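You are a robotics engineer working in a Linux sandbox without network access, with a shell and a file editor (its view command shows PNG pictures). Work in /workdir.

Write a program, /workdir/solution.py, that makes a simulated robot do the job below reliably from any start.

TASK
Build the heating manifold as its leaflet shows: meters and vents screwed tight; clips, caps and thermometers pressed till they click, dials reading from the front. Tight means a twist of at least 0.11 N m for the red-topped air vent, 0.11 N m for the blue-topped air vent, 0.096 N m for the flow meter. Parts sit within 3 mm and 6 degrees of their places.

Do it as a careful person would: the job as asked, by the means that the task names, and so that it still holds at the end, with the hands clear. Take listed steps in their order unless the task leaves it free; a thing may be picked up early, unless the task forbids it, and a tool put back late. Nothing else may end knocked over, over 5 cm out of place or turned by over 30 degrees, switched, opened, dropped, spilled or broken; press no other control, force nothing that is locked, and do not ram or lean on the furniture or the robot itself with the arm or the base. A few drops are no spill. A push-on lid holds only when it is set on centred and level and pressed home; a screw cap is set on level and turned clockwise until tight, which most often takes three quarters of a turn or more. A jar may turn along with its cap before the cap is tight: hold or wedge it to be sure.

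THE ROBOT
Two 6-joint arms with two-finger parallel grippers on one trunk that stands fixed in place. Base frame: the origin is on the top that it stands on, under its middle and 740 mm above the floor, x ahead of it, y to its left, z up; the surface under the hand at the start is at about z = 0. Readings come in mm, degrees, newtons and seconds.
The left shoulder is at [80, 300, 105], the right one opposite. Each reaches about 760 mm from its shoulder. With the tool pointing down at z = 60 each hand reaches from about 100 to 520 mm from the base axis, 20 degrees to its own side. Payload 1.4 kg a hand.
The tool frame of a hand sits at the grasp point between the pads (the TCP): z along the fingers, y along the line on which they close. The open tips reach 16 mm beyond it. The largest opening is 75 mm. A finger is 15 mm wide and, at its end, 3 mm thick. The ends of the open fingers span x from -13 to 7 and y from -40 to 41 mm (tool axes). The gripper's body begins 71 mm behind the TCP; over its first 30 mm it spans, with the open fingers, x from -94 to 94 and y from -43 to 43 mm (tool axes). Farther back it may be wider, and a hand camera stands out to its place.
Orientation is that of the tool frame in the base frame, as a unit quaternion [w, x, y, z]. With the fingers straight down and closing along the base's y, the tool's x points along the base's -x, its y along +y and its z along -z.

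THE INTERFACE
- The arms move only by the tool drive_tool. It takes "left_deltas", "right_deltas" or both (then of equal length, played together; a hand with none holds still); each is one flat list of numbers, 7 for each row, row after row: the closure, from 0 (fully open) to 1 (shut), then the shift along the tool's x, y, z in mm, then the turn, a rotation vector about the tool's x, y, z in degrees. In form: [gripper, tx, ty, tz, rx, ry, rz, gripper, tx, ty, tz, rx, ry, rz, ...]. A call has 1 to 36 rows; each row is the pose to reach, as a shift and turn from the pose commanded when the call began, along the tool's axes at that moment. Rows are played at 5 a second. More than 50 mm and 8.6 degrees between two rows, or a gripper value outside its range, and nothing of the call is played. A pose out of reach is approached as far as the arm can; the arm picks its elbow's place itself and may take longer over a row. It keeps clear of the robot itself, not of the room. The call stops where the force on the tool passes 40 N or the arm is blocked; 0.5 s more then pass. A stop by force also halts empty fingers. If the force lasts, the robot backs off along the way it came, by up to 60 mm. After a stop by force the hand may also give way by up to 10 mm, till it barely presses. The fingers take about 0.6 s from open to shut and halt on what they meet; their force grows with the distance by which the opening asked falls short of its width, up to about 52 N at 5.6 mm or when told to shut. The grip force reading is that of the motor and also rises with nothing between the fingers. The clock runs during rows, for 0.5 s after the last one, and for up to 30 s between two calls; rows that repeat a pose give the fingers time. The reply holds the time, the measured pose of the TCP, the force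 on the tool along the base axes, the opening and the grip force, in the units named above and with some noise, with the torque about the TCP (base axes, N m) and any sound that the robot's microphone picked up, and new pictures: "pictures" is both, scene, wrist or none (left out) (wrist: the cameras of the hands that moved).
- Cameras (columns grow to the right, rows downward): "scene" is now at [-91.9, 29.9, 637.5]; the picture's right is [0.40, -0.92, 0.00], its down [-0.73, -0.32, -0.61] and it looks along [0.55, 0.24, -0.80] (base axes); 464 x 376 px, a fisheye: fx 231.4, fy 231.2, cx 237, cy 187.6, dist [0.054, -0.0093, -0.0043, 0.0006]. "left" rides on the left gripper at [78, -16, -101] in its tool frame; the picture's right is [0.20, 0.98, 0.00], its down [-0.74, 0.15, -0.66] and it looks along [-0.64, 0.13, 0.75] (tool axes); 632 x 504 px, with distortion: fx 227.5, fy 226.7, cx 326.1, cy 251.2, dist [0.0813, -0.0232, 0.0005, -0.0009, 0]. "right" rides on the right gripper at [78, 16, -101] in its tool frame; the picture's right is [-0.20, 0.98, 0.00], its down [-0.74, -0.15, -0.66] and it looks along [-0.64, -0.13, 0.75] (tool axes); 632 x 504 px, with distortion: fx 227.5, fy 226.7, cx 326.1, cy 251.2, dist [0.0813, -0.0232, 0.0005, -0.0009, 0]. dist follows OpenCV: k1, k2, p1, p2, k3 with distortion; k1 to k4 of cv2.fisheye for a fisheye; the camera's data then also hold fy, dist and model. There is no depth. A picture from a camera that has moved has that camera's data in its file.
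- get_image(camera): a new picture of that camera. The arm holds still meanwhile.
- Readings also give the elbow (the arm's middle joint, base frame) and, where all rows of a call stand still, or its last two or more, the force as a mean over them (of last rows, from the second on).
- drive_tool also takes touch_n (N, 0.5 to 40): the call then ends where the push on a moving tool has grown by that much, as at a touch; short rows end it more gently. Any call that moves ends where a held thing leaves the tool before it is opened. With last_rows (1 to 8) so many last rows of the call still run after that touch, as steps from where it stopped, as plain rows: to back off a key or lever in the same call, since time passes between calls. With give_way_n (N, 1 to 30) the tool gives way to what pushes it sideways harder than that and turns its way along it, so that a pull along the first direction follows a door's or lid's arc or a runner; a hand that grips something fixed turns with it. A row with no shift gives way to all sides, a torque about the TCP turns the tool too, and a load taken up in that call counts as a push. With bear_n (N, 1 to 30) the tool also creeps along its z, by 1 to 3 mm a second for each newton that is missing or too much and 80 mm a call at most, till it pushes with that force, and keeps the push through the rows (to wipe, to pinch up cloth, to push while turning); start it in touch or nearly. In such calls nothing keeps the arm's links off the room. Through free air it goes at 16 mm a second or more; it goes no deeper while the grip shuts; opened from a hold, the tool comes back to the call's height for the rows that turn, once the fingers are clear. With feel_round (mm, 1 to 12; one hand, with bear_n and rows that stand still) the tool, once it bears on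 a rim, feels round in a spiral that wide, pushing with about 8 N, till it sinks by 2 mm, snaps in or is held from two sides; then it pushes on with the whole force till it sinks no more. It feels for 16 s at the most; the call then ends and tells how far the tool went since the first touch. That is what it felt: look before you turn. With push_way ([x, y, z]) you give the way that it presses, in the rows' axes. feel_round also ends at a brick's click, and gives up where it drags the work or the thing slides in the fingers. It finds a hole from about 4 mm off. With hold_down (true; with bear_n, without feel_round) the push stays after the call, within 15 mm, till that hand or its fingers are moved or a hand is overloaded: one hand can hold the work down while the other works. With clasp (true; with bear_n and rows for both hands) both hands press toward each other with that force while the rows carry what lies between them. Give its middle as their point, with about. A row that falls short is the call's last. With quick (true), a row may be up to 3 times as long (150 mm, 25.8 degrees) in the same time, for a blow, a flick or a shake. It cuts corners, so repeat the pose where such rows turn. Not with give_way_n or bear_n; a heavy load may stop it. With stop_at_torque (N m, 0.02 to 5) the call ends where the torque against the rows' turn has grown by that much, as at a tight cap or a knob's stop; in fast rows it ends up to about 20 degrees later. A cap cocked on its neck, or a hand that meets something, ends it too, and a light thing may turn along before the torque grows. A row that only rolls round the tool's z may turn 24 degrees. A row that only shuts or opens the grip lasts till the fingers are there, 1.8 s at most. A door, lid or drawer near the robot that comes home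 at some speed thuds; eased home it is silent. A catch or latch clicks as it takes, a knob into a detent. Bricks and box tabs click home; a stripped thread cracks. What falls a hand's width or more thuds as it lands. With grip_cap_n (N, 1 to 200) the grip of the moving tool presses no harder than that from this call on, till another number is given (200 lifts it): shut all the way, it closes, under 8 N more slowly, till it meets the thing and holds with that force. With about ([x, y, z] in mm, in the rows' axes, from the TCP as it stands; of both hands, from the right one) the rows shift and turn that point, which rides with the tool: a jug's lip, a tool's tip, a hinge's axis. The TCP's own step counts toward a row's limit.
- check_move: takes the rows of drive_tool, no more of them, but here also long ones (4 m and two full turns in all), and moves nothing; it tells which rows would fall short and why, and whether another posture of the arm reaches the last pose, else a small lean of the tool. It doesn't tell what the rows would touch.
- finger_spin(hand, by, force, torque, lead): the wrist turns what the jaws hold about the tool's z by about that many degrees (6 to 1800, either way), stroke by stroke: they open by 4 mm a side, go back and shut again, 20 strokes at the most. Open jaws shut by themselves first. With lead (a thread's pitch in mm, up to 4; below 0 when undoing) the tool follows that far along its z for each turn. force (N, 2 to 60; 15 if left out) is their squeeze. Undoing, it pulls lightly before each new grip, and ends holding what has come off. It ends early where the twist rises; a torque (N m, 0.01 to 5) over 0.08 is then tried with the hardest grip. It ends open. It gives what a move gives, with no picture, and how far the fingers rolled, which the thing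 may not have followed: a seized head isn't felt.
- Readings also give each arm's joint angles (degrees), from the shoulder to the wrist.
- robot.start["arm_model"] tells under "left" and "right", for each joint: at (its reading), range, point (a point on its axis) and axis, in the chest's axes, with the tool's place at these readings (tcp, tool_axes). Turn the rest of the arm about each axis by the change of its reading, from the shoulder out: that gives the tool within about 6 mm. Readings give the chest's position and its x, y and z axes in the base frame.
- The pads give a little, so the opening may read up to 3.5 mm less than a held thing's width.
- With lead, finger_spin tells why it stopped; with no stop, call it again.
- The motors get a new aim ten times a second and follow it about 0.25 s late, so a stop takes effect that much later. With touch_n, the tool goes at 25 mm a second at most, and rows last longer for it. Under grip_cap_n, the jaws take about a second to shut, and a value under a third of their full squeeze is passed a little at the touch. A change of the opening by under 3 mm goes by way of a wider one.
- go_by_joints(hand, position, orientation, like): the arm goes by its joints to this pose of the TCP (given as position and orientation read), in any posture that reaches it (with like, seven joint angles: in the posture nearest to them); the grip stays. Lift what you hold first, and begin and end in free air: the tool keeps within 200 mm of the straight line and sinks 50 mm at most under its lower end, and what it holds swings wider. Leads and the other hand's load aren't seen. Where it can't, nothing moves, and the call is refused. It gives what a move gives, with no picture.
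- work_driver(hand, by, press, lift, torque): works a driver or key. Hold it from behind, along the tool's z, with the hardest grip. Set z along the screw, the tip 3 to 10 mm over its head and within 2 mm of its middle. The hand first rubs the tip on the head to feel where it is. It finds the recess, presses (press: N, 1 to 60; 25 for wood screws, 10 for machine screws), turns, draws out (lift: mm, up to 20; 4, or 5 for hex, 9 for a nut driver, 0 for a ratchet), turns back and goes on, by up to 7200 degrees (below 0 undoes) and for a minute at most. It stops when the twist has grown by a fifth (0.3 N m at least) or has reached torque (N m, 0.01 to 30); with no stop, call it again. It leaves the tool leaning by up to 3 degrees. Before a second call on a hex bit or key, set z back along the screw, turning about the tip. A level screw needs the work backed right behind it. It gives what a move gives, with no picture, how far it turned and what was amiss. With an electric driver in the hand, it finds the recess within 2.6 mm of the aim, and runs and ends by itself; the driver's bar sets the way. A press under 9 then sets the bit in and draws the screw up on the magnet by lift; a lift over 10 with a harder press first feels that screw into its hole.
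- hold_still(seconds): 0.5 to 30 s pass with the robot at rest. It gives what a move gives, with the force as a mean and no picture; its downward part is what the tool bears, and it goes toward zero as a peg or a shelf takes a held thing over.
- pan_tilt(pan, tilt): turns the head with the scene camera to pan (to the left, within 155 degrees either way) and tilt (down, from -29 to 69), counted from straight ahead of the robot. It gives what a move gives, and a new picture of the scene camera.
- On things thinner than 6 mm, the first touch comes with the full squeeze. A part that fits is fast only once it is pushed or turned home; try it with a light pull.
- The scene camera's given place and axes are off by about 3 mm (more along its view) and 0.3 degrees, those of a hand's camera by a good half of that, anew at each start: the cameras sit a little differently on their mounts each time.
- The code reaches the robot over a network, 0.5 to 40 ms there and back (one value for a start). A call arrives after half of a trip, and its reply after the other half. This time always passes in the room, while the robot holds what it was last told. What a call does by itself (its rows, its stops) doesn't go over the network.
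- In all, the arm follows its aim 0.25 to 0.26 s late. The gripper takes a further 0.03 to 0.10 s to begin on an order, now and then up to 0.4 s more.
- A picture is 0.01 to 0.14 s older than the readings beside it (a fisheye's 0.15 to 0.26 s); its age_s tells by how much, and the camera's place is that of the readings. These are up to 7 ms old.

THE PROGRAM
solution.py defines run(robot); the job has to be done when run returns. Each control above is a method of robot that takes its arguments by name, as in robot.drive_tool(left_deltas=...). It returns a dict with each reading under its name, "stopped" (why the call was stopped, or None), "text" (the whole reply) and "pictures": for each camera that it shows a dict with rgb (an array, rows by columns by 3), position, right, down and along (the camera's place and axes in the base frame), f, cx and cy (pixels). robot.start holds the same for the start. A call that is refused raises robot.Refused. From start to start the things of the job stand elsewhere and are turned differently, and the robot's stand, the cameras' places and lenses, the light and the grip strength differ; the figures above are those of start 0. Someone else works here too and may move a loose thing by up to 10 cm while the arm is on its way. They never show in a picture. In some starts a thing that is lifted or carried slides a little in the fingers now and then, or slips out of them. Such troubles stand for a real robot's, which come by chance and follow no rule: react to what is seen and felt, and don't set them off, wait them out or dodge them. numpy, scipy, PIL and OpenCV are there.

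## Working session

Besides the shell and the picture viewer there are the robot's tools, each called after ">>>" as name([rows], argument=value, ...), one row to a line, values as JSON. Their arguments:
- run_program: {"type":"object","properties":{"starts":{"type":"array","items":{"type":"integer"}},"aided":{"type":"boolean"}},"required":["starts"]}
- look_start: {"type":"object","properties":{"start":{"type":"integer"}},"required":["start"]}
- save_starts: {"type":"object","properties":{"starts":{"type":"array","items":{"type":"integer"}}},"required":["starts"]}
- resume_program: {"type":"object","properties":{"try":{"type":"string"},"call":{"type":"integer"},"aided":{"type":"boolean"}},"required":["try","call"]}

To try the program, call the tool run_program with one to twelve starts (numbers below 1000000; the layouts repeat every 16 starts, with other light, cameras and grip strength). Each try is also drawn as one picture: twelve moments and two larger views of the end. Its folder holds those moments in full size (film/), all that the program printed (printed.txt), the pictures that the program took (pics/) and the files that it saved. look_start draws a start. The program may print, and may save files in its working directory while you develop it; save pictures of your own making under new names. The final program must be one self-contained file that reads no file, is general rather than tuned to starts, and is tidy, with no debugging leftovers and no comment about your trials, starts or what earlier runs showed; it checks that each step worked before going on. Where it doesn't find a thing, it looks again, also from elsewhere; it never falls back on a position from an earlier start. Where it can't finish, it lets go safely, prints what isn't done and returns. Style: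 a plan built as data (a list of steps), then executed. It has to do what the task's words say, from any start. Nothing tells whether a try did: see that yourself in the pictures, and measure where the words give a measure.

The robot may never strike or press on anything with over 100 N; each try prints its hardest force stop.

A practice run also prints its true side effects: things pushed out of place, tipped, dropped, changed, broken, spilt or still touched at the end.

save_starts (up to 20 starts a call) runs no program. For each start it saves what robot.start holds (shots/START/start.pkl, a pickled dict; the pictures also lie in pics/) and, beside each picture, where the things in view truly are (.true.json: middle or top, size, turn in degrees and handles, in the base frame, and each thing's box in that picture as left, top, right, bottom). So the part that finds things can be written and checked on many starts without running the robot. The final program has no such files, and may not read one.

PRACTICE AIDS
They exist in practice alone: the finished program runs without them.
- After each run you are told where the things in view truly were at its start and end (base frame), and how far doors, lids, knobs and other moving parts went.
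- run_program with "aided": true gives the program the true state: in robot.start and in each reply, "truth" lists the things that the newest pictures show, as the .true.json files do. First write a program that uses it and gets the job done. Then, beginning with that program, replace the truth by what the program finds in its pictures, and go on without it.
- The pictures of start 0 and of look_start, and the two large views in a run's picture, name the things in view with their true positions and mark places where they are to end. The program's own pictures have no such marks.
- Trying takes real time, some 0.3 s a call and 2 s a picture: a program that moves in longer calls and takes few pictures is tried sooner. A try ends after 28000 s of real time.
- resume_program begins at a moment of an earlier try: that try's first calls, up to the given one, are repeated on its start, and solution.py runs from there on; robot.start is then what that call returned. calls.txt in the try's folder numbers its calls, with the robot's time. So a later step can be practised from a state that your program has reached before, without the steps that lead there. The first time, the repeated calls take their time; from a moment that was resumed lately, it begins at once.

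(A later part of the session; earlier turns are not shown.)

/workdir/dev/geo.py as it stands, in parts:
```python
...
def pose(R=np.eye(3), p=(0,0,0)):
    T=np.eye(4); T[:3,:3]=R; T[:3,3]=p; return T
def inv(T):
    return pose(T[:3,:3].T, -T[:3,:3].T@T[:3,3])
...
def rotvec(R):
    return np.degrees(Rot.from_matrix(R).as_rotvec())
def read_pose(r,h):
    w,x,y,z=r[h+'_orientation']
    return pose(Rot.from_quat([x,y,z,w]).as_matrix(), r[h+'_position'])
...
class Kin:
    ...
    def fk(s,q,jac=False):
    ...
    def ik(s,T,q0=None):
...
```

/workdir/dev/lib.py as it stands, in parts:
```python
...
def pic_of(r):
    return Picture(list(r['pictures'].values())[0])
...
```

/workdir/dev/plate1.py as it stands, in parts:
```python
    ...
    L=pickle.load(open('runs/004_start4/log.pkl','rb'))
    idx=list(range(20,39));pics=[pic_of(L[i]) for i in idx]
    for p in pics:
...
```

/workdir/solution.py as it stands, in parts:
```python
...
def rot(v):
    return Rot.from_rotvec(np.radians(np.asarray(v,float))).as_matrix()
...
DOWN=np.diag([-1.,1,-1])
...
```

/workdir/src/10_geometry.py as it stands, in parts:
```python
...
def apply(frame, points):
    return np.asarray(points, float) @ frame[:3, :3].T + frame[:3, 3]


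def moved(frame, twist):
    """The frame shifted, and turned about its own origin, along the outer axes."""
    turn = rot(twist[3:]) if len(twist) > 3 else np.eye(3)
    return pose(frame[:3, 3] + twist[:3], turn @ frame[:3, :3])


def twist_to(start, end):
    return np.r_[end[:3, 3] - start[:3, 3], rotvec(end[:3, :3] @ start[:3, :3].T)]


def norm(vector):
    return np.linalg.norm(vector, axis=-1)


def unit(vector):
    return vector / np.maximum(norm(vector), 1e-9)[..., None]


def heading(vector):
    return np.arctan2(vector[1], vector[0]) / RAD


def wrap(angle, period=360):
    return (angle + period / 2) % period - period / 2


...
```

View /workdir/tmp/a.png

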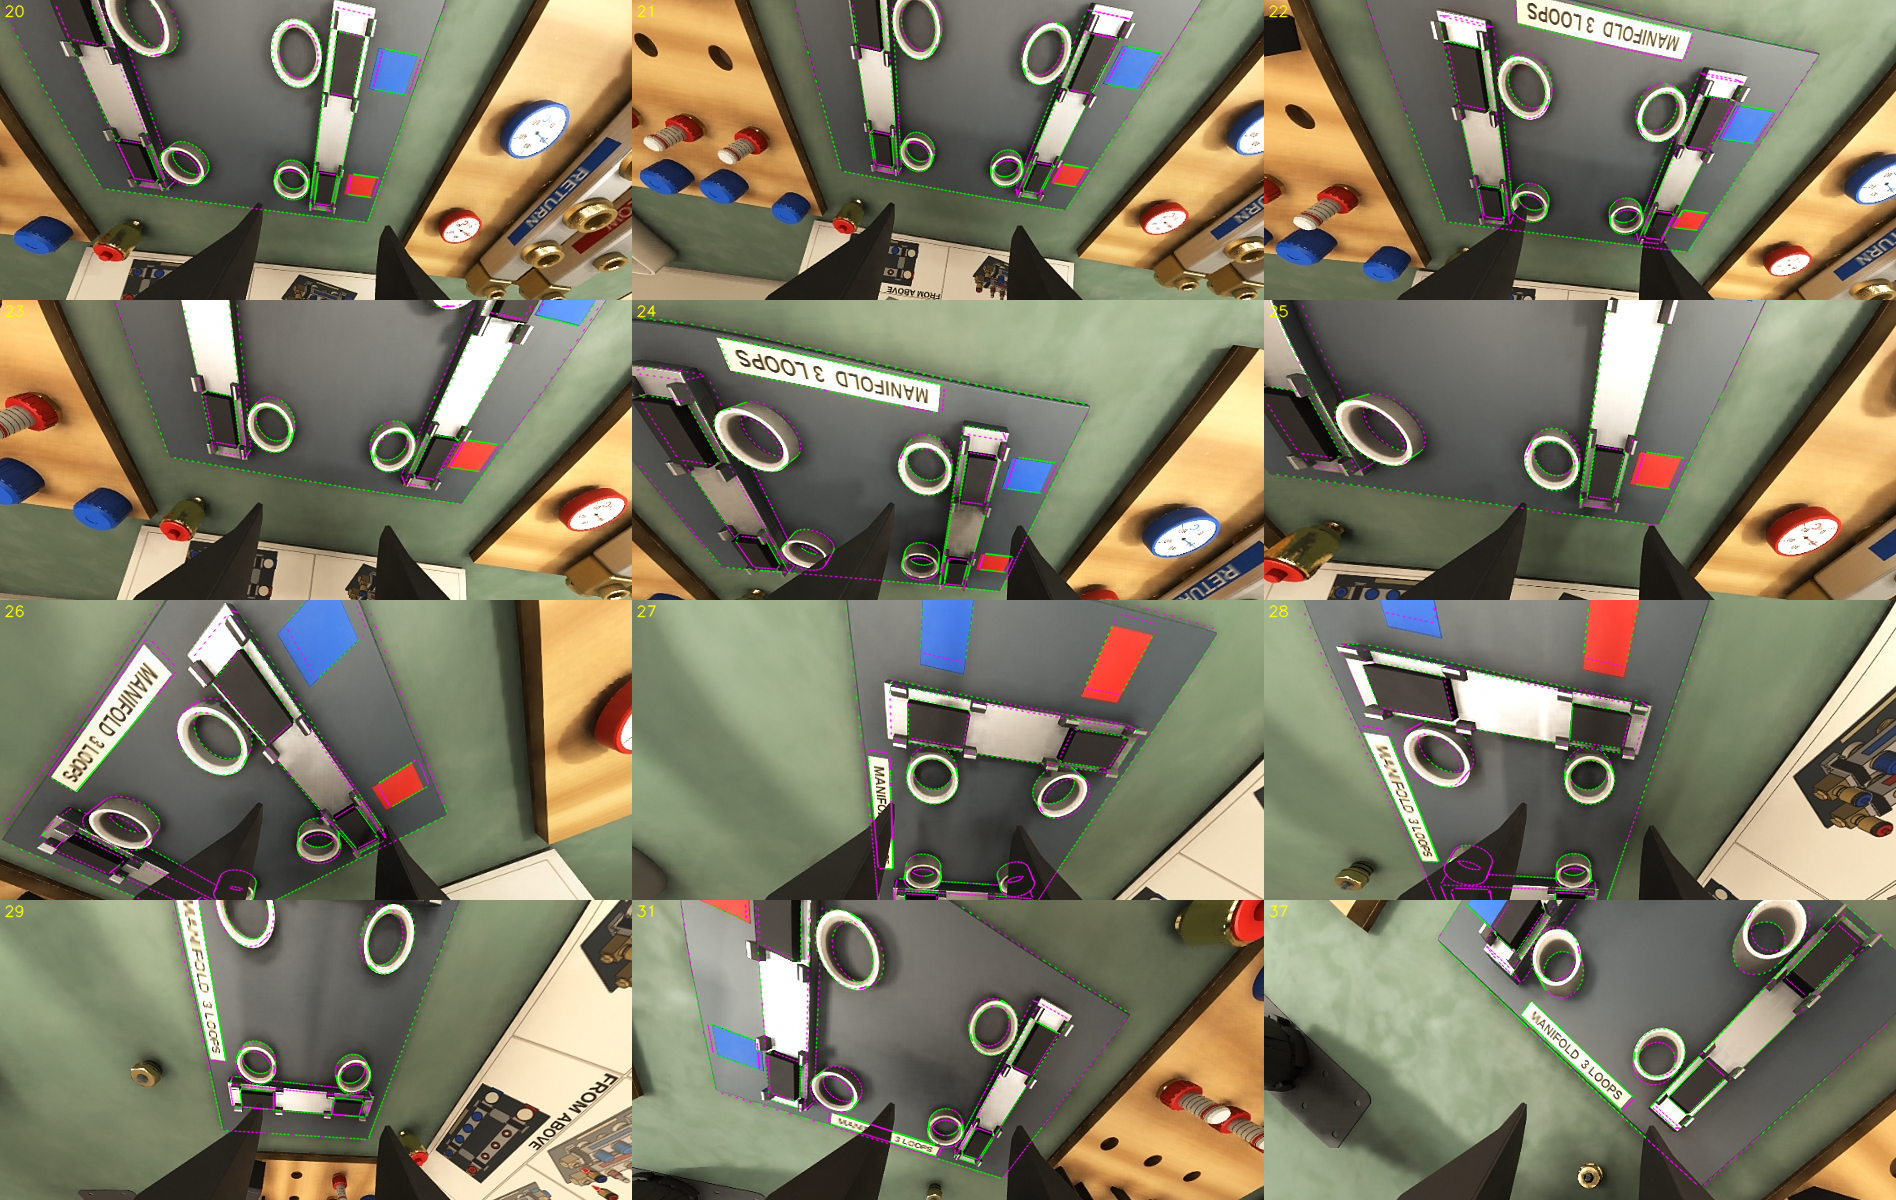

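```bash
cd /workdir && sed -i 's/range(20,39)/range(20,38)/' dev/plate1.py && time python3 dev/plate1.py
```

```text
support 0.63 rms 0.39 px=94.92 px0=94.95 py=144.64 py0=144.53 pz=5.62? rx=47.94 ro=17.31 ri=14.58 rb=15.69 rc=-2.20 rz=20.02? bx=77.37 by=84.81 bw=13.69 bz=17.58? padx=16.61 pady=8.79 padz=27.69? qx=12.01 qy0=107.82 qy1=137.94 lx0=-92.47 lx1=-79.34 ly=54.94 t0=16.66 t1=25.15 ty=12.04 tz=27.23?
support 0.64 rms 0.39 px=94.92 px0=95.03 py=144.72 py0=144.50 pz=5.52? rx=47.99 ro=17.32 ri=14.94 rb=16.41 rc=-1.87 rz=19.85? bx=77.44 by=84.86 bw=13.71 bz=17.38? padx=16.61 pady=8.79 padz=27.51? qx=12.03 qy0=107.88 qy1=138.02 lx0=-92.54 lx1=-79.40 ly=54.95 t0=16.68 t1=25.16 ty=12.03 tz=27.04?
support 0.63 rms 0.36 px=94.77 px0=95.04 py=144.65 py0=144.49 pz=5.43? rx=47.99 ro=17.32 ri=15.00 rb=17.35 rc=-0.22 rz=19.53? bx=77.39 by=84.85 bw=13.71 bz=17.25? padx=16.60 pady=8.79 padz=27.40? qx=12.02 qy0=107.85 qy1=137.96 lx0=-92.55 lx1=-79.39 ly=54.96 t0=16.67 t1=25.12 ty=12.03 tz=26.93?
[227.8  226.82] [325.5  251.32] [np.float64(0.0803), np.float64(-0.0231), np.float64(0.0005), np.float64(-0.0009), np.float64(0.0)]
real	0m47.632s
user	1m9.313s
sys	0m0.393s
```

```bash
cd /workdir && cat > dev/an1.py <<'E'
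from lib import *
import geo
L=pickle.load(open('runs/004_start4/log.pkl','rb'));G,P=pickle.load(open('tmp/plate1.pkl','rb'))
st=pickle.load(open('shots/4/start.pkl','rb'));k=geo.Kin(st,'left')
prev=None
for i in P:
    r=L[i];p=pic_of(r);T=geo.read_pose(r,'left');M=inv(T)@p.given
    q=np.array(r['left_joint angles'])[[0,1,3,4,5,6]]
    k.rng=k.rng*0+[-400,400]
    q0,_=k.ik(T,q);q1,ok=k.ik(P[i]@inv(M),q)
    print(i,q,(q1-q0),'fk-read',twist_to(T,k.fk(q))[:3].round(1),M[:3,3].round(1))
print(k.pt,k.ax)
E
python3 dev/an1.py
```

```text
20 [22.6 20.1 77.7 82.2 90.1 22.5] [ 0.79 -2.98  3.93 -3.76  2.23 -1.98] fk-read [-0.3  0.1 -0.4] [  78.1  -15.7 -101.9]
21 [32.4 24.  64.6 85.3 89.3 32.1] [ 1.26 -3.17  4.46 -3.89  2.58 -1.65] fk-read [-0.4 -0.3 -0. ] [  77.9  -16.5 -102.1]
22 [34.1 23.7 76.8 79.2 89.9 34.1] [ 1.23 -2.76  3.81 -3.71  2.55 -1.52] fk-read [-0.3  0.   0.1] [  78.1  -16.2 -101.7]
23 [29.3 37.1 55.5 84.4 89.7 29.4] [ 1.18 -3.65  5.91 -4.88  2.48 -1.79] fk-read [-0.5 -0.2  0.4] [  78.2  -16.3 -102.2]
24 [ 26.5  11.1 104.7  64.1  90.   26.7] [ 1.36 -2.59  2.86 -3.07  2.38 -1.61] fk-read [0.  0.2 0.1] [  78.   -16.1 -101.6]
25 [20.  30.7 77.5 71.4 90.  20.2] [ 1.04 -2.84  4.13 -3.96  2.39 -1.87] fk-read [-0.2 -0.3  0. ] [  77.9  -16.1 -101.7]
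26 [ 27.7  21.9  93.3  65.2  89.9 -16.9] [ 0.96 -2.32  3.05 -3.54  2.29 -1.78] fk-read [ 0.5 -0.  -0.2] [  77.7  -16.3 -101.6]
27 [ 41.5  12.5 103.3  64.4  89.9 -48. ] [ 1.53 -2.05  2.44 -3.39  2.29 -1.19] fk-read [ 0.1 -0.1  0.1] [  77.5  -16.8 -101.7]
28 [ 33.9  25.8  84.9  69.3  90.  -55.8] [ 1.35 -2.19  3.1  -3.72  2.13 -1.61] fk-read [-0.5  0.1 -0.5] [  77.6  -16.4 -101.6]
29 [ 45.7  26.2  68.   82.6  90.1 -44.5] [ 1.37 -2.55  3.83 -4.08  2.15 -1.41] fk-read [-0.  -0.5  0.2] [  77.2  -16.3 -101.8]
30 [ 49.3  25.9  78.2  76.1  90.  -80.5] [ 1.52 -1.54  2.41 -3.36  2.08 -1.3 ] fk-read [-0.1 -0.5 -0.2] [  77.3  -16.1 -102. ]
31 [  47.4   17.4   89.9   73.    90.1 -117.5] [ 1.95 -1.43  1.93 -2.9   1.9  -1.09] fk-read [ 0.  -0.   0.2] [  77.2  -16.1 -101.7]
32 [  51.2   31.7   73.4   87.8   94.1 -107.4] [ 1.55 -1.52  2.5  -3.84  1.64 -1.24] fk-read [-0.3 -0.4 -0.1] [  77.   -16.1 -101.8]
33 [  50.4   29.4   77.2   84.4   95.9 -117.3] [ 1.9  -1.37  2.31 -3.46  1.65 -1.14] fk-read [ 0.2 -0.4  0.4] [  77.4  -16.4 -101.9]
34 [  50.5   29.4   77.3   84.3   95.8 -117.4] [ 1.77 -1.38  2.34 -3.55  1.66 -1.14] fk-read [-0.1 -0.4 -0.2] [  77.5  -16.1 -102.2]
35 [ 77.7  20.9 101.5  87.5 121.  -55.2] [ 2.49  0.11  0.6  -2.73  1.17 -0.05] fk-read [-0.  -0.4  0. ] [  77.7  -16.5 -101.8]
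36 [ 80.3  34.5  90.3  85.1 114.5 -62.8] [ 2.15  0.75  0.14 -2.62  1.52 -0.31] fk-read [-0.6 -0.6 -0.4] [  77.7  -16.5 -102. ]
37 [ 77.9  33.8  87.6  87.7 113.7 -64.5] [ 2.51  0.67  0.35 -2.72  1.72 -0.17] fk-read [-0.5 -0.3 -0. ] [  77.5  -16.7 -101.7]
[[ 59.8 299.9  64. ]
 [ 79.8 299.7 104.9]
 [194.3 299.  342.8]
 [446.5 297.4 348.9]
 [482.9 297.2 273.4]
 [442.  297.3 239.7]] [[ 0.    0.   -1.  ]
 [ 0.01  1.    0.  ]
 [ 0.01  1.    0.  ]
 [ 0.01  1.    0.  ]
 [ 1.   -0.01 -0.04]
 [ 0.04  0.    1.  ]]
```

```bash
cd /workdir && cat > dev/an1.py <<'E'
from lib import *
import geo
L=pickle.load(open('runs/004_start4/log.pkl','rb'));G,P=pickle.load(open('tmp/plate1.pkl','rb'))
st=pickle.load(open('shots/4/start.pkl','rb'));k=geo.Kin(st,'left')
Ms=[inv(geo.read_pose(L[i],'left'))@pic_of(L[i]).given for i in P]
M=pose(np.mean([m[:3,3] for m in Ms],0),Rotation.from_matrix([m[:3,:3] for m in Ms]).mean().as_matrix())
print(M.round(4).tolist())
for i in P:
    r=L[i];p=pic_of(r);T=p.given@inv(M);U=P[i]@inv(M)
    q=np.array(r['left_joint angles'])[[0,1,3,4,5,6]]
    e=twist_to(T,U);D=inv(T)@U
    print(i,T[:3,3].round(0),'base',e.round(1),'tool',D[:3,3].round(1),rotvec(D[:3,:3]).round(1),twist_to(T,geo.read_pose(r,'left')).round(1))
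E
python3 dev/an1.py
```

```text
[[0.2021, -0.7387, -0.6431, 77.6295], [0.9794, 0.1523, 0.1328, -16.2847], [-0.0001, -0.6566, 0.7542, -101.8442], [0.0, 0.0, 0.0, 1.0]]
20 [350. 162. 139.] base [-0.   3.8 -2.   1.  -3.4 -2.7] tool [0.  3.8 2. ] [-1.  -3.4  2.7] [ 0.5 -0.4  0.   0.1 -0.   0. ]
21 [350.  86. 170.] base [-1.3  1.7 -1.3  0.9 -3.7 -2.6] tool [1.4 1.8 1. ] [-0.7 -3.5  2.9] [ 0.3  0.3 -0.3  0.  -0.   0. ]
22 [329.  87. 120.] base [-0.6  1.6 -2.2  0.6 -3.6 -2.7] tool [0.6 1.6 2.1] [-0.6 -3.6  2.7] [ 0.4 -0.1  0.1 -0.   0.   0.1]
23 [398.  84. 122.] base [-1.5  1.1 -1.9  1.  -3.5 -2.8] tool [1.6 1.2 1.8] [-0.8 -3.5  2.9] [ 0.6  0.1 -0.3  0.1 -0.   0. ]
24 [300. 158.  71.] base [-0.3  1.8 -1.4  0.9 -3.6 -2.9] tool [0.3 1.8 1.4] [-0.9 -3.6  2.9] [ 0.4  0.   0.2  0.1  0.  -0. ]
25 [399. 161.  72.] base [-0.7  2.  -1.3  1.4 -3.3 -2.8] tool [0.7 2.  1.3] [-1.3 -3.3  2.9] [0.1 0.  0.1 0.1 0.  0.1]
26 [350. 161.  60.] base [ 2.8  1.4 -0.5  0.7 -3.6 -2.7] tool [-1.1  3.   0.5] [-3.  -2.   2.7] [ 0.   0.   0.2  0.   0.  -0. ]
27 [301. 129.  70.] base [ 3.  -3.6  0.4 -0.3 -3.8 -2.7] tool [-3.6  2.9 -0.4] [-3.8 -0.3  2.7] [ 0.5  0.3  0.   0.1 -0.  -0.1]
28 [380. 129.  72.] base [ 2.3 -3.7  0.9  0.2 -3.5 -2.9] tool [-3.7  2.3 -0.9] [-3.5  0.2  2.9] [0.2 0.2 0.1 0.1 0.  0. ]
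29 [339.  59. 142.] base [ 1.1 -3.8  0.2 -0.4 -3.5 -2.6] tool [-3.8  1.1  0. ] [-3.4 -0.5  2.7] [-0.1  0.5 -0.1  0.1  0.1  0. ]
30 [340.  41. 101.] base [ 0.9 -7.2  0.8 -0.5 -3.2 -2.8] tool [-5.   5.3 -0.8] [-2.8  1.6  2.8] [ 0.   0.3 -0.1 -0.   0.  -0. ]
31 [339.  54. 101.] base [-1.9 -9.2  2.1 -0.5 -3.  -3. ] tool [-4.2  8.4 -2.2] [-1.3  2.8  3. ] [ 0.4  0.2  0.1 -0.  -0.   0. ]
32 [334.  44.  90.] base [  0.5 -10.   -1.   -1.3  -2.8  -3.1] tool [-3.1  9.5 -1.2] [-2.2  2.8  2.5] [0.4 0.3 0.2 0.  0.1 0.1]
33 [343.  46.  87.] base [ -1.8 -11.1  -0.5  -1.   -2.6  -3.3] tool [-4.  10.3 -1.8] [-1.5  3.   2.7] [ 0.2  0.1 -0.1  0.1  0.1 -0. ]
34 [342.  45.  87.] base [ -1.1 -10.6  -0.5  -1.   -2.7  -3.2] tool [-3.3 10.  -1.6] [-1.5  3.   2.6] [ 0.   0.2 -0.3 -0.   0.  -0. ]
35 [224.  98. 112.] base [ -5.4 -12.7  -5.2  -1.8  -1.4  -3.1] tool [-12.2   6.6  -5.1] [-3.7  0.3  0.8] [-0.2 -0.1 -0.1  0.1  0.1 -0. ]
36 [211.  39.  61.] base [ -5.2 -13.1  -6.8  -1.4  -1.4  -3.1] tool [-12.2   9.2  -3.2] [-3.3  1.2  1.3] [-0.  -0.  -0.2  0.   0.1 -0. ]
37 [222.  40.  73.] base [ -6.2 -14.   -6.7  -1.3  -1.7  -3.5] tool [-13.4   9.2  -3.8] [-3.5  1.6  1.5] [ 0.1 -0.2  0.2  0.1  0.1  0.1]
```

```bash
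cd /workdir && cat > src/50_kinematics.py <<'E'


# ---------------------------------------------------------------------------
# Arm kinematics
# ---------------------------------------------------------------------------

JOINTS = [0, 1, 3, 4, 5, 6]


def turns(axis, angles):
    """Rotation matrices about one axis, for an array of angles."""
    cross = np.cross(np.eye(3), axis)
    angles = np.asarray(angles)[..., None, None] * RAD
    return np.eye(3) + np.sin(angles) * cross + (1 - np.cos(angles)) * (cross @ cross)


def turned(matrices, vectors):
    return (matrices @ vectors[..., None])[..., 0]


def signed_angle(a, b, axis):
    return np.arctan2((np.cross(a, b) * axis).sum(-1), (a * b).sum(-1)) / RAD


class Kinematics:
    """A yaw joint, three parallel pitch joints and a wrist of two joints whose axes meet."""

    def __init__(self, start, side):
        model = start["arm_model"][side]
        chest = np.array(start["chest position"])
        self.at, self.range = np.array(model["at"])[JOINTS], np.array(model["range"])[JOINTS]
        self.points, self.axes = np.array(model["point"])[JOINTS] + chest, unit(np.array(model["axis"])[JOINTS])
        self.tool = pose(model["tcp"] + chest, Rotation.from_matrix(np.array(model["tool_axes"]).T).as_matrix())
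        self.base = self.points[0] * [1, 1, 0]
        self.wrist = self.points[5] + self.axes[5] * ((self.points[4] - self.points[5]) @ self.axes[5])

    def forward(self, angles):
        """The tool's pose, and a point and the axis of each joint."""
        frame, points, axes = np.eye(4), [], []
        for point, axis, change in zip(self.points, self.axes, angles - self.at):
            points.append(apply(frame, point))
            axes.append(frame[:3, :3] @ axis)
            turn = rot(axis * change)
            frame = frame @ pose(point - turn @ point, turn)
        return frame @ self.tool, np.array(points), np.array(axes)

    def inverse(self, poses):
        """Joint angles for an array of tool poses, and the degrees left to the nearest joint limit."""
        yaw_axis, across, side_axis, roll_axis = self.axes[[0, 1, 4, 5]]
        motion = poses @ inv(self.tool)
        wrist = motion[..., :3, :3] @ self.wrist + motion[..., :3, 3] - self.base
        yaw = signed_angle((self.wrist - self.base) * [1, 1, 0], wrist * [1, 1, 0], yaw_axis)
        back = turns(yaw_axis, -yaw)
        spin, wrist = back @ motion[..., :3, :3], turned(back, wrist) + self.base
        roll_now = spin @ roll_axis
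        side_now = unit(np.cross(across, roll_now)) * np.sign(np.cross(across, roll_axis) @ side_axis)
        pitch = signed_angle(side_axis, side_now, across)
        pitched = turns(across, pitch)
        side = signed_angle(pitched @ roll_axis, roll_now, side_now)
        roll = signed_angle(side_now, spin @ side_axis, roll_now)
        upper, fore = np.diff(self.points[1:4], axis=0)
        reach = wrist + pitched @ (self.points[3] - self.wrist) - self.points[1]
        cosine = (norm(reach) ** 2 - upper @ upper - fore @ fore) / (2 * norm(upper) * norm(fore))
        elbow = np.arccos(np.clip(cosine, -1, 1)) / RAD - signed_angle(upper, fore, across)
        shoulder = signed_angle(upper + turns(across, elbow) @ fore, reach, across)
        angles = self.at + np.stack([yaw, shoulder, elbow, pitch - shoulder - elbow, side, roll], -1)
        margin = np.minimum(angles - self.range[:, 0], self.range[:, 1] - angles).min(-1)
        return angles, np.minimum(margin, (0.99 - cosine) * 200)

    def sweep(self, start, end):
        """Poses along an arc about the arm's base, with the wrist's joints turning evenly."""
        first, last = self.inverse(np.array([start, end]))[0]
        a, b = start[:3, 3] - self.base, end[:3, 3] - self.base
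        path = []
        for t in np.linspace(0, 1, 25)[1:-1]:
            radius = norm(a[:2]) * (1 - t) + norm(b[:2]) * t
            place = self.base + rot(EZ * (heading(a) + t * wrap(heading(b) - heading(a)))) @ (EX * radius)
            frame = self.forward(first + t * (last - first))[0]
            turn = rot(EZ * (heading(place - self.base) - heading(frame[:3, 3] - self.base)))
            path.append(pose(place + EZ * (a[2] + t * (b[2] - a[2])), turn @ frame[:3, :3]))
        return path + [end]


def paced(path, stride, turn):
    """Rows along a path of poses, at most stride mm and turn degrees apart, easing in and out."""
    twists = [twist_to(a, b) for a, b in zip(path, path[1:])]
    marks = np.cumsum([0] + [max(norm(t[:3]) / stride, norm(t[3:]) / turn, 1e-6) for t in twists])
    count = int(np.ceil(marks[-1] + (1 if marks[-1] > 0.5 else 0)))
    speeds = np.minimum(1, 0.5 * np.minimum(np.arange(count) + 1, count - np.arange(count)))
    rows = []
    for mark in np.cumsum(speeds) / speeds.sum() * marks[-1]:
        i = min(np.searchsorted(marks, mark, "right") - 1, len(twists) - 1)
        rows.append(moved(path[i], twists[i] * (mark - marks[i]) / (marks[i + 1] - marks[i])))
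    return rows
E
cat > dev/armx.py <<'E'
import os, pickle, time
LOG=[]
def read_pose(r,h):
    w,x,y,z=r[h+'_orientation']
    return pose(r[h+'_position'],Rotation.from_quat([x,y,z,w]).as_matrix())
class XArm:
    def __init__(s,robot,h,kin=None):
        s.r=robot;s.h=h;s.kin=kin or Kinematics(robot.start,h);s.cmd=read_pose(robot.start,h);s.grip=0.;s.last=robot.start;s.base=s.kin.base
    def joints(s,T):
        x,y,z,w=Rotation.from_matrix(T[:3,:3]).as_quat()
        s.last=s.r.go_by_joints(hand=s.h,position=[float(v) for v in T[:3,3]],orientation=[float(v) for v in (w,x,y,z)]);s.cmd=T
    def rows(s,rows,**kw):
        while rows:
            part,rows=rows[:36],rows[36:];flat=[]
            for T in part:
                D=inv(s.cmd)@T;flat+=[s.grip,*D[:3,3],*rotvec(D[:3,:3])]
            r=s.r.drive_tool(**{s.h+'_deltas':[float(x) for x in flat]},**(kw if not rows else {}));s.cmd=part[-1];s.last=r
            bad=r['stopped'] or 'out of reach' in r['text']
            r['cmd']=s.cmd;r['hand']=s.h
            if bad:
                print('STOP',[l for l in r['text'].split('\n') if 'reach' in l],r['stopped']);s.cmd=read_pose(r,s.h);break
        LOG.append(r);return r
    def go(s,T,hold=1,line=False,**kw):
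        path=[s.cmd,T] if line else [s.cmd]+s.kin.sweep(s.cmd,T)
        return s.rows(paced(path,45,8)+[T]*hold,**kw)
    def aim(s,p,roll,tilt=0,side=0):
        az=heading(np.array(p)-s.base)
        return pose(p,rot([0,0,az])@rot([0,-tilt,0])@rot([side,0,0])@rot([0,0,roll])@DOWN)
    def view(s,p,roll,tilt=0,side=0,**kw):
        for t in range(tilt,70,2):
            T=s.aim(p,roll,t,side)
            if s.kin.inverse(T)[1]>3 and s.kin.inverse(np.array(s.kin.sweep(s.cmd,T)))[1].min()>0: return s.go(T,pictures='wrist',**kw)
        print('skip',p,roll)
def save(): pickle.dump(LOG,open('log.pkl','wb'))
E
cat > dev/t2.py <<'E'
from lib import *
st=pickle.load(open('shots/4/start.pkl','rb'))
rng=np.random.default_rng(0)
for side in ('left','right'):
    k=Kinematics(st,side);E=[]
    for i in range(200):
        q=k.at+rng.uniform(-1,1,6)*[60,30,30,5,60,110]-[0,0,0,30*rng.random(),0,0]
        T=k.forward(q)[0];E.append(k.inverse(T)[0]-q)
    print(np.abs(E).max(0),apply(inv(k.tool),k.wrist))
for z in (20,60,100,150,180):
  for roll in (0,60,90,110):
    row=[]
    for r in range(60,720,40):
        Ts=np.array([pose(k.base+[r,0,z],rot([0,-t,0])@rot([0,0,roll])@DOWN) for t in range(-40,90,2)])
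        ok=np.flatnonzero(k.inverse(Ts)[1]>1);row.append('%d:%s'%(r,ok[0]*2-40 if len(ok) else '-'))
    print(z,roll,' '.join(row))
E
python3 dev/t2.py
cat > dev/ex3.py <<'E'
def run(robot):
    L=XArm(robot,'left');R=XArm(robot,'right')
    L.joints(L.aim([200,560,170],0,12));R.joints(R.aim([200,-560,170],0,12))
    for p,t in [(0,55),(25,55),(-25,55)]:
        r=robot.pan_tilt(pan=p,tilt=t);r['hand']='scene';LOG.append(r)
    print(robot.check_move(left_deltas=[0,0,0,0,0,0,0])['text'][:600])
    rng=np.random.default_rng(0)
    for p,y,t in [([300,-350,140],0,0),([300,-230,140],0,0),([290,-200,100],0,0),([290,-200,100],45,0),([270,-200,100],90,0),([270,-200,100],-80,0),([290,-130,100],-40,0),([400,-200,100],0,0),([400,-200,100],60,0),([400,-160,100],-80,0),([470,-200,100],0,0),([470,-80,100],20,0),([480,-70,95],-90,0),([480,-60,95],90,0),([400,-130,100],0,30),([300,-160,100],0,35),([220,-175,100],45,0),([170,-195,105],50,0),([200,-175,100],-60,0),([186,5,100],0,0),([186,5,60],0,0),([186,5,25],0,0),([186,5,25],70,0),([186,5,25],-70,25),([186,5,100],0,0)]:
        R.view(p,y,t)
    for A in (R,L):
        for i in range(26):
            p=[rng.uniform(260,430),rng.uniform(-60,200) if A is R else rng.uniform(-30,260),rng.uniform(105,170)]
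            A.view(p,rng.uniform(-100,100),int(rng.uniform(0,1)**2*35),rng.normal()*8)
        if A is R: R.go(R.aim([200,-560,170],0,12))
    # the hands look at each other
    R.view([300,-40,200],0,45)
    L.grip=0
    for roll,g in ((0,0),(60,0),(100,0.5),(-60,0.5),(-100,1)):
        R.grip=g;R.go(pose([330,-70,200],rot([0,0,40])@rot([0,-35,0])@rot([0,0,roll])@DOWN))
        L.grip=g;L.go(pose([330,90,200],rot([0,0,-80])@rot([0,-50,0])@DOWN),pictures='wrist',hold=3)
    save();print('end')
E
cat src/*.py dev/armx.py dev/ex3.py > solution.py
```

```text
[0.01 0.01 0.02 0.02 0.01 0.01] [ -44.02   -0.1  -166.3 ]
[0.   0.   0.02 0.02 0.   0.01] [ -44.04    0.   -166.3 ]
20 0 60:-40 100:-40 140:-40 180:-40 220:-40 260:-34 300:-28 340:-20 380:-14 420:-8 460:0 500:10 540:18 580:28 620:36 660:46 700:56
20 60 60:-40 100:-40 140:-40 180:-40 220:-40 260:-34 300:-28 340:-22 380:-16 420:-10 460:-4 500:4 540:14 580:22 620:32 660:42 700:52
20 90 60:-40 100:-40 140:-40 180:-40 220:-40 260:-34 300:-30 340:-24 380:-18 420:-14 460:-6 500:0 540:8 580:18 620:26 660:36 700:48
20 110 60:-40 100:-40 140:-40 180:-40 220:-40 260:-34 300:-30 340:-24 380:-20 420:-14 460:-10 500:-2 540:4 580:14 620:24 660:32 700:44
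60 0 60:-40 100:-40 140:-40 180:-38 220:-32 260:-26 300:-20 340:-14 380:-8 420:-2 460:4 500:12 540:22 580:30 620:40 660:48 700:58
60 60 60:-40 100:-40 140:-40 180:-36 220:-32 260:-26 300:-22 340:-16 380:-12 420:-6 460:0 500:8 540:16 580:26 620:34 660:44 700:54
60 90 60:-40 100:-40 140:-38 180:-34 220:-30 260:-26 300:-22 340:-18 380:-14 420:-8 460:-2 500:4 540:12 580:20 620:30 660:40 700:50
60 110 60:-28 100:-34 140:-34 180:-32 220:-30 260:-26 300:-22 340:-18 380:-14 420:-10 460:-4 500:2 540:8 580:16 620:26 660:36 700:46
100 0 60:-24 100:-28 140:-28 180:-24 220:-20 260:-18 300:-12 340:-8 380:-2 420:2 460:8 500:18 540:26 580:34 620:42 660:52 700:62
100 60 60:-8 100:-22 140:-24 180:-22 220:-20 260:-18 300:-14 340:-10 380:-6 420:0 460:6 500:12 540:20 580:30 620:38 660:48 700:58
100 90 60:- 100:-14 140:-20 180:-20 220:-20 260:-18 300:-14 340:-10 380:-8 420:-2 460:2 500:8 540:16 580:24 620:34 660:42 700:52
100 110 60:84 100:-6 140:-16 180:-18 220:-18 260:-16 300:-14 340:-12 380:-8 420:-4 460:0 500:6 540:12 580:20 620:30 660:38 700:48
150 0 60:26 100:4 140:-4 180:-6 220:-6 260:-4 300:-2 340:2 380:6 420:10 460:16 500:24 540:32 580:40 620:48 660:56 700:66
150 60 60:- 100:8 140:-2 180:-6 220:-6 260:-6 300:-4 340:0 380:4 420:8 460:12 500:18 540:26 580:34 620:44 660:52 700:62
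150 90 60:- 100:- 140:2 180:-4 220:-6 260:-6 300:-4 340:-2 380:2 420:4 460:8 500:14 540:22 580:30 620:38 660:48 700:58
150 110 60:- 100:- 140:6 180:-2 220:-4 260:-4 300:-4 340:-2 380:0 420:4 460:8 500:12 540:18 580:26 620:34 660:44 700:54
180 0 60:- 100:18 140:8 180:4 220:2 260:2 300:4 340:8 380:10 420:14 460:20 500:28 540:36 580:44 620:52 660:60 700:70
180 60 60:- 100:28 140:10 180:4 220:2 260:2 300:4 340:6 380:8 420:12 460:16 500:22 540:30 580:38 620:46 660:56 700:66
180 90 60:- 100:- 140:14 180:6 220:4 260:2 300:2 340:4 380:6 420:10 460:14 500:18 540:26 580:34 620:42 660:50 700:60
180 110 60:- 100:- 140:16 180:8 220:4 260:2 300:2 340:4 380:6 420:8 460:12 500:16 540:22 580:30 620:38 660:46 700:56
```

>>> run_program(starts=[4])

```text
start 4: the program ran to its end; ended at 258 s after 95 calls; force stops 0; side effects: none; picture: runs/005_start4/film.png
truly, at the start (base frame, mm): red-ended manifold bar middle [356.0, 479.0, 42.0], turned -1.0 degrees; blue-ended manifold bar middle [355.0, 399.0, 42.0], turned -1.0 degrees; valve insert middle [200.0, -175.0, 15.0], turned 146.0 degrees; valve insert middle [279.0, -414.0, 15.0], turned 89.0 degrees; bar clip middle [276.0, -129.0, 42.0], turned 164.0 degrees; bar clip middle [265.0, -199.0, 42.0], turned -90.0 degrees; bar clip middle [265.0, -261.0, 42.0], turned -90.0 degrees; bar clip middle [265.0, -323.0, 42.0], turned -90.0 degrees; flow meter middle [400.0, -137.0, 38.0], turned -90.0 degrees; flow meter middle [400.0, -199.0, 38.0], turned -90.0 degrees; flow meter middle [400.0, -261.0, 38.0], turned -90.0 degrees; valve cap middle [485.0, -131.0, 32.0], turned -94.0 degrees; valve cap middle [467.0, -199.0, 32.0], turned -90.0 degrees; valve cap middle [467.0, -261.0, 32.0], turned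 -90.0 degrees; red-topped air vent middle [483.0, -58.0, 30.0], turned 158.0 degrees; blue-topped air vent middle [153.0, -199.0, 30.0], turned 68.0 degrees
truly, at the end (base frame, mm): red-ended manifold bar middle [356.0, 479.0, 42.0], turned -1.0 degrees; blue-ended manifold bar middle [355.0, 399.0, 42.0], turned -1.0 degrees; valve insert middle [200.0, -175.0, 15.0], turned 146.0 degrees; valve insert middle [279.0, -414.0, 15.0], turned 89.0 degrees; valve insert middle [186.0, 5.0, 15.0], turned -109.0 degrees; bar clip middle [276.0, -129.0, 42.0], turned 164.0 degrees; bar clip middle [265.0, -199.0, 42.0], turned -90.0 degrees; bar clip middle [265.0, -261.0, 42.0], turned -90.0 degrees; bar clip middle [265.0, -323.0, 42.0], turned -90.0 degrees; flow meter middle [400.0, -137.0, 38.0], turned -90.0 degrees; flow meter middle [400.0, -199.0, 38.0], turned -90.0 degrees; flow meter middle [400.0, -261.0, 38.0], turned -90.0 degrees; valve cap middle [485.0, -131.0, 32.0], turned -94.0 degrees; valve cap middle [467.0, -199.0, 32.0], turned -90.0 degrees; valve cap middle [467.0, -261.0, 32.0], turned -90.0 degrees; red-topped air vent middle [483.0, -58.0, 30.0], turned 158.0 degrees
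every row is in reach
end
```

```bash
cd /workdir && ls runs/005_start4 src dev && python3 dev/sh.py runs/005_start4/log.pkl tmp/a.png 3 1 $(seq 4 20) 24
```

```text
dev:
an1.py
armx.py
ba.py
ex1.py
ex2.py
ex3.py
geo.py
lib.py
mo.py
mont.py
ortho.py
plate0.py
plate1.py
sh.py
t1.py
t2.py

runs/005_start4:
calls.txt
film
film.png
log.pkl
pics
printed.txt
solution.py

src:
10_geometry.py
20_shapes.py
40_fit.py
50_kinematics.py
```

View /workdir/tmp/a.png

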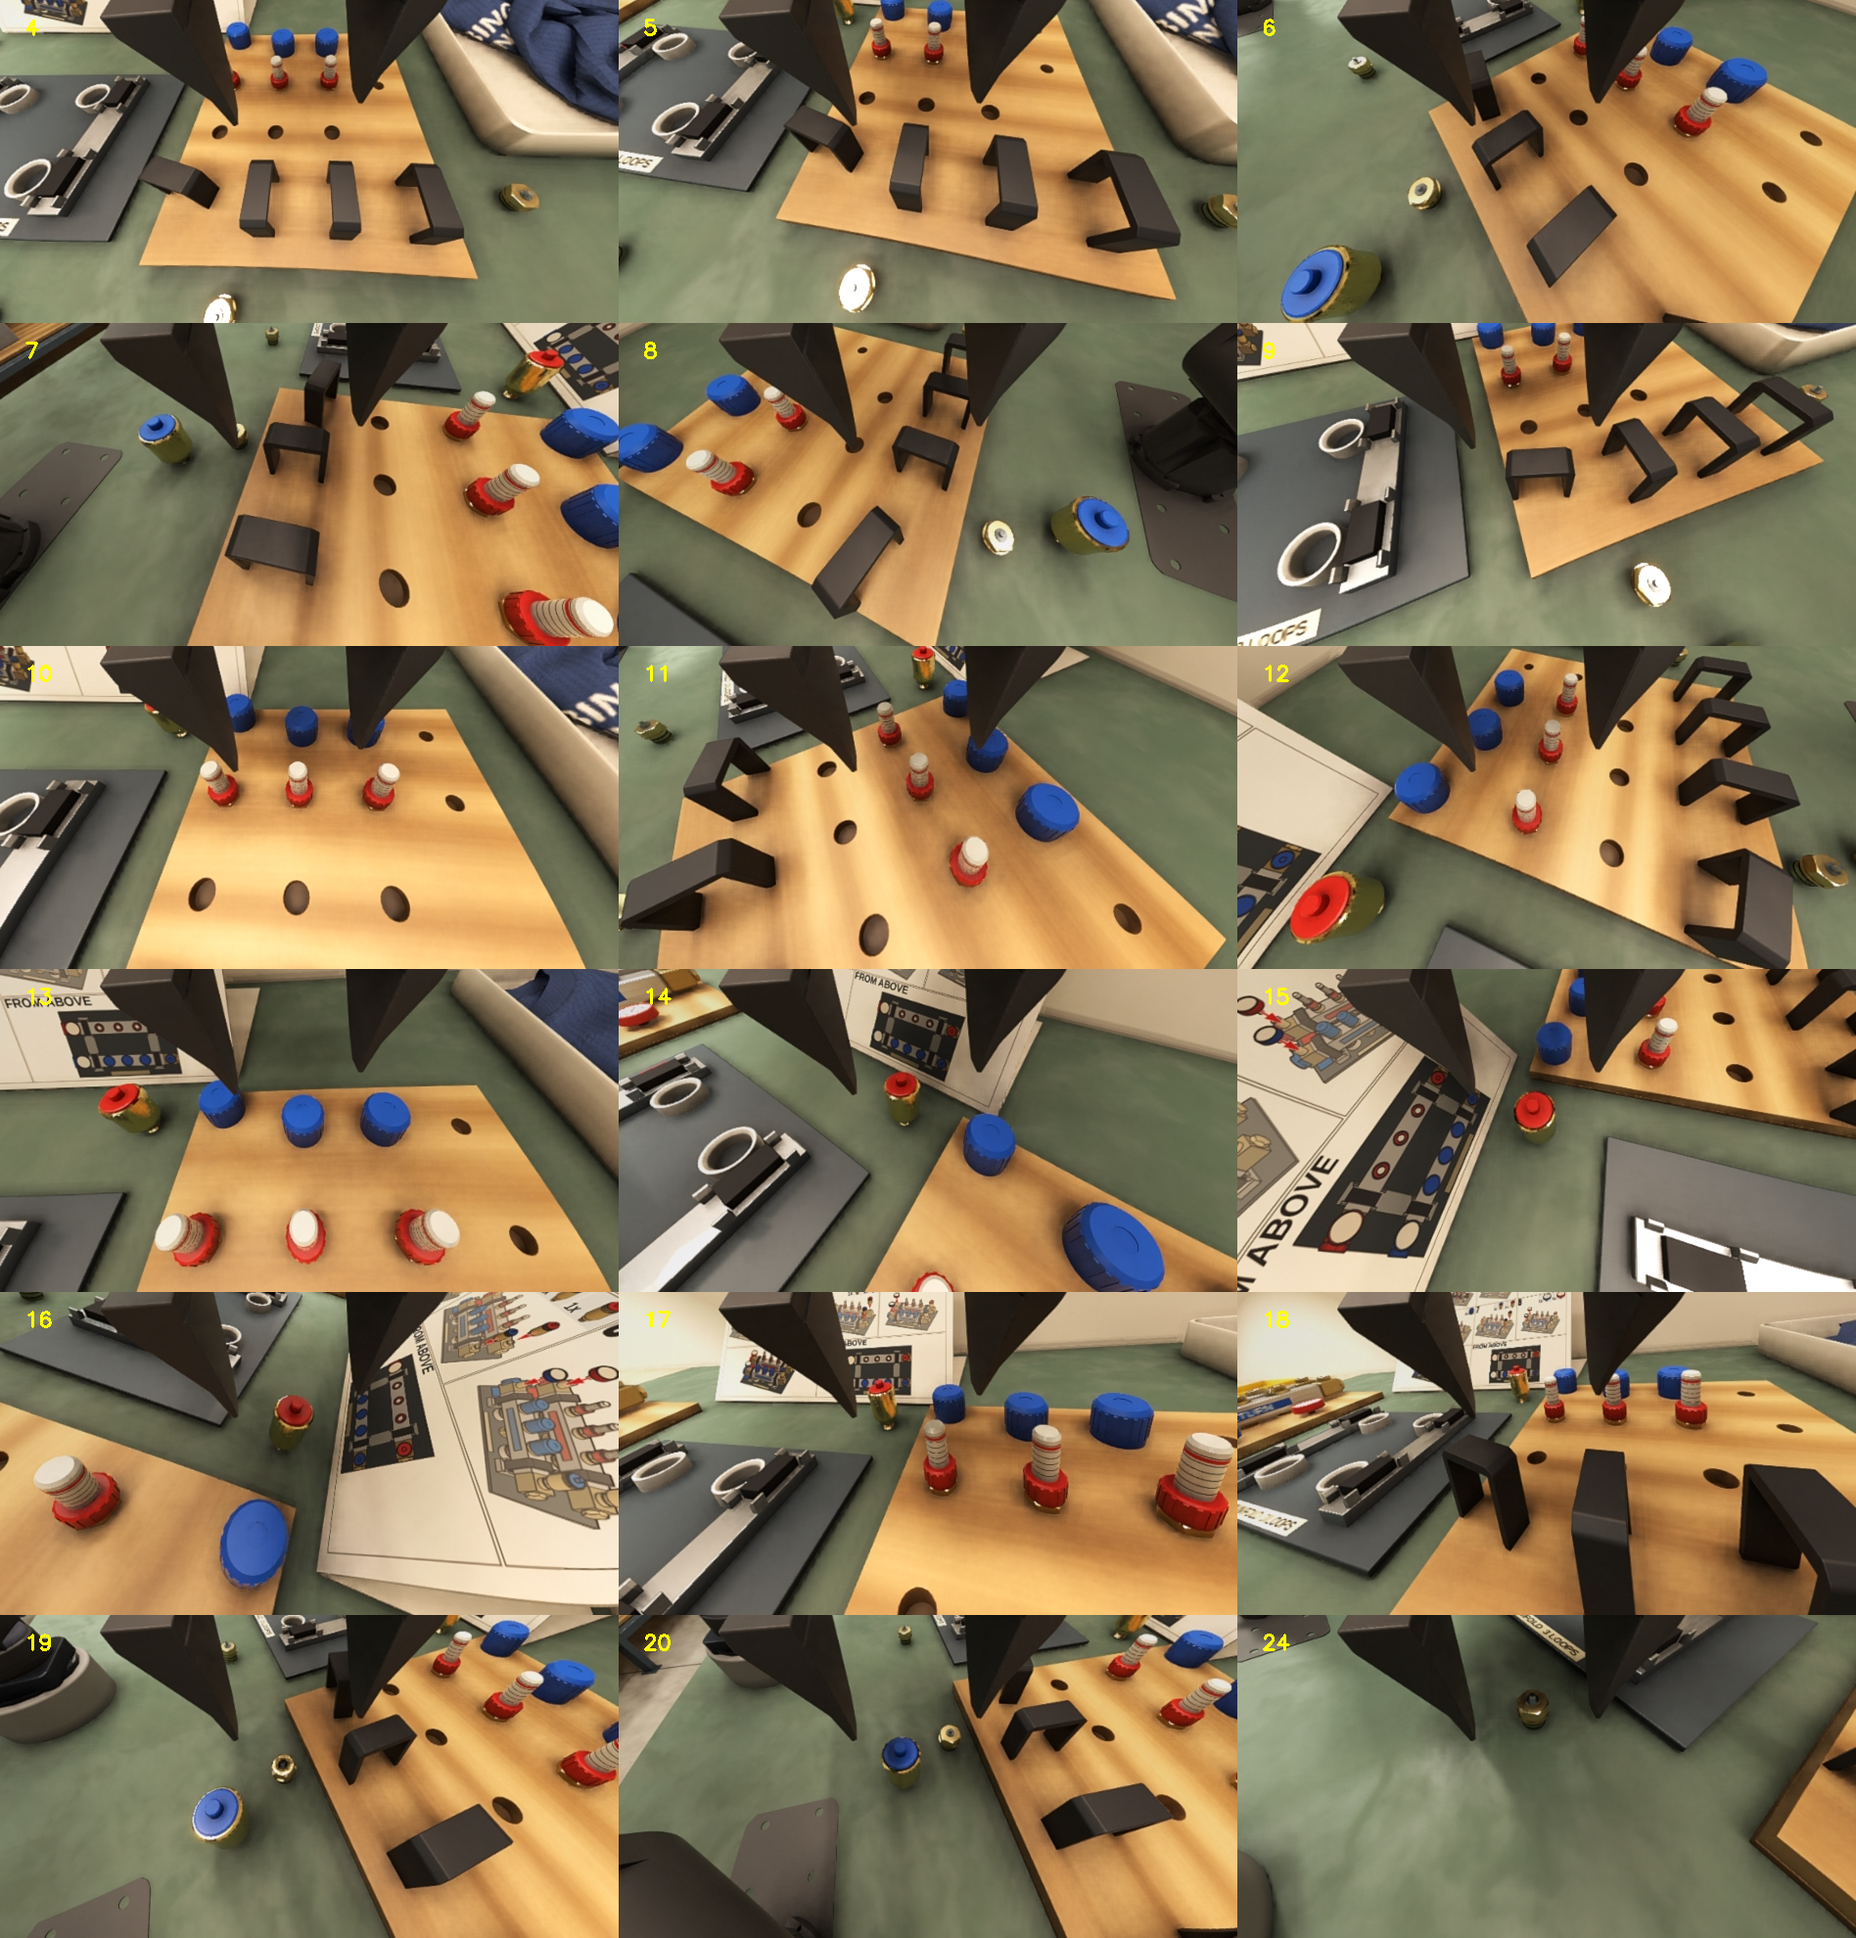

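```bash
cd /workdir && python3 - <<'E'
import pickle
L=pickle.load(open('runs/005_start4/log.pkl','rb'))
print(len(L),[(i,r['hand'],list(r['pictures'])) for i,r in enumerate(L)][-13:])
E
python3 dev/sh.py runs/005_start4/log.pkl tmp/a.png 3 1 83:0,0,632,400 85:0,0,632,400 87:0,0,632,400 89:0,0,632,400 91:0,0,632,400 25:0,0,632,400
python3 dev/sh.py runs/005_start4/log.pkl tmp/b.png 5 4 26:290,190,380,280 25:290,190,380,280 17:30,70,120,160 9:170,20,260,110 12:0,70,90,160 8:90,80,190,170 18:0,30,90,150 18:300,50,390,170 14:60,30,170,130 17:320,180,410,270
```

```text
92 [(79, 'left', ['left']), (80, 'left', ['left']), (81, 'right', ['right']), (82, 'right', []), (83, 'left', ['left']), (84, 'right', []), (85, 'left', ['left']), (86, 'right', []), (87, 'left', ['left']), (88, 'right', []), (89, 'left', ['left']), (90, 'right', []), (91, 'left', ['left'])]
```

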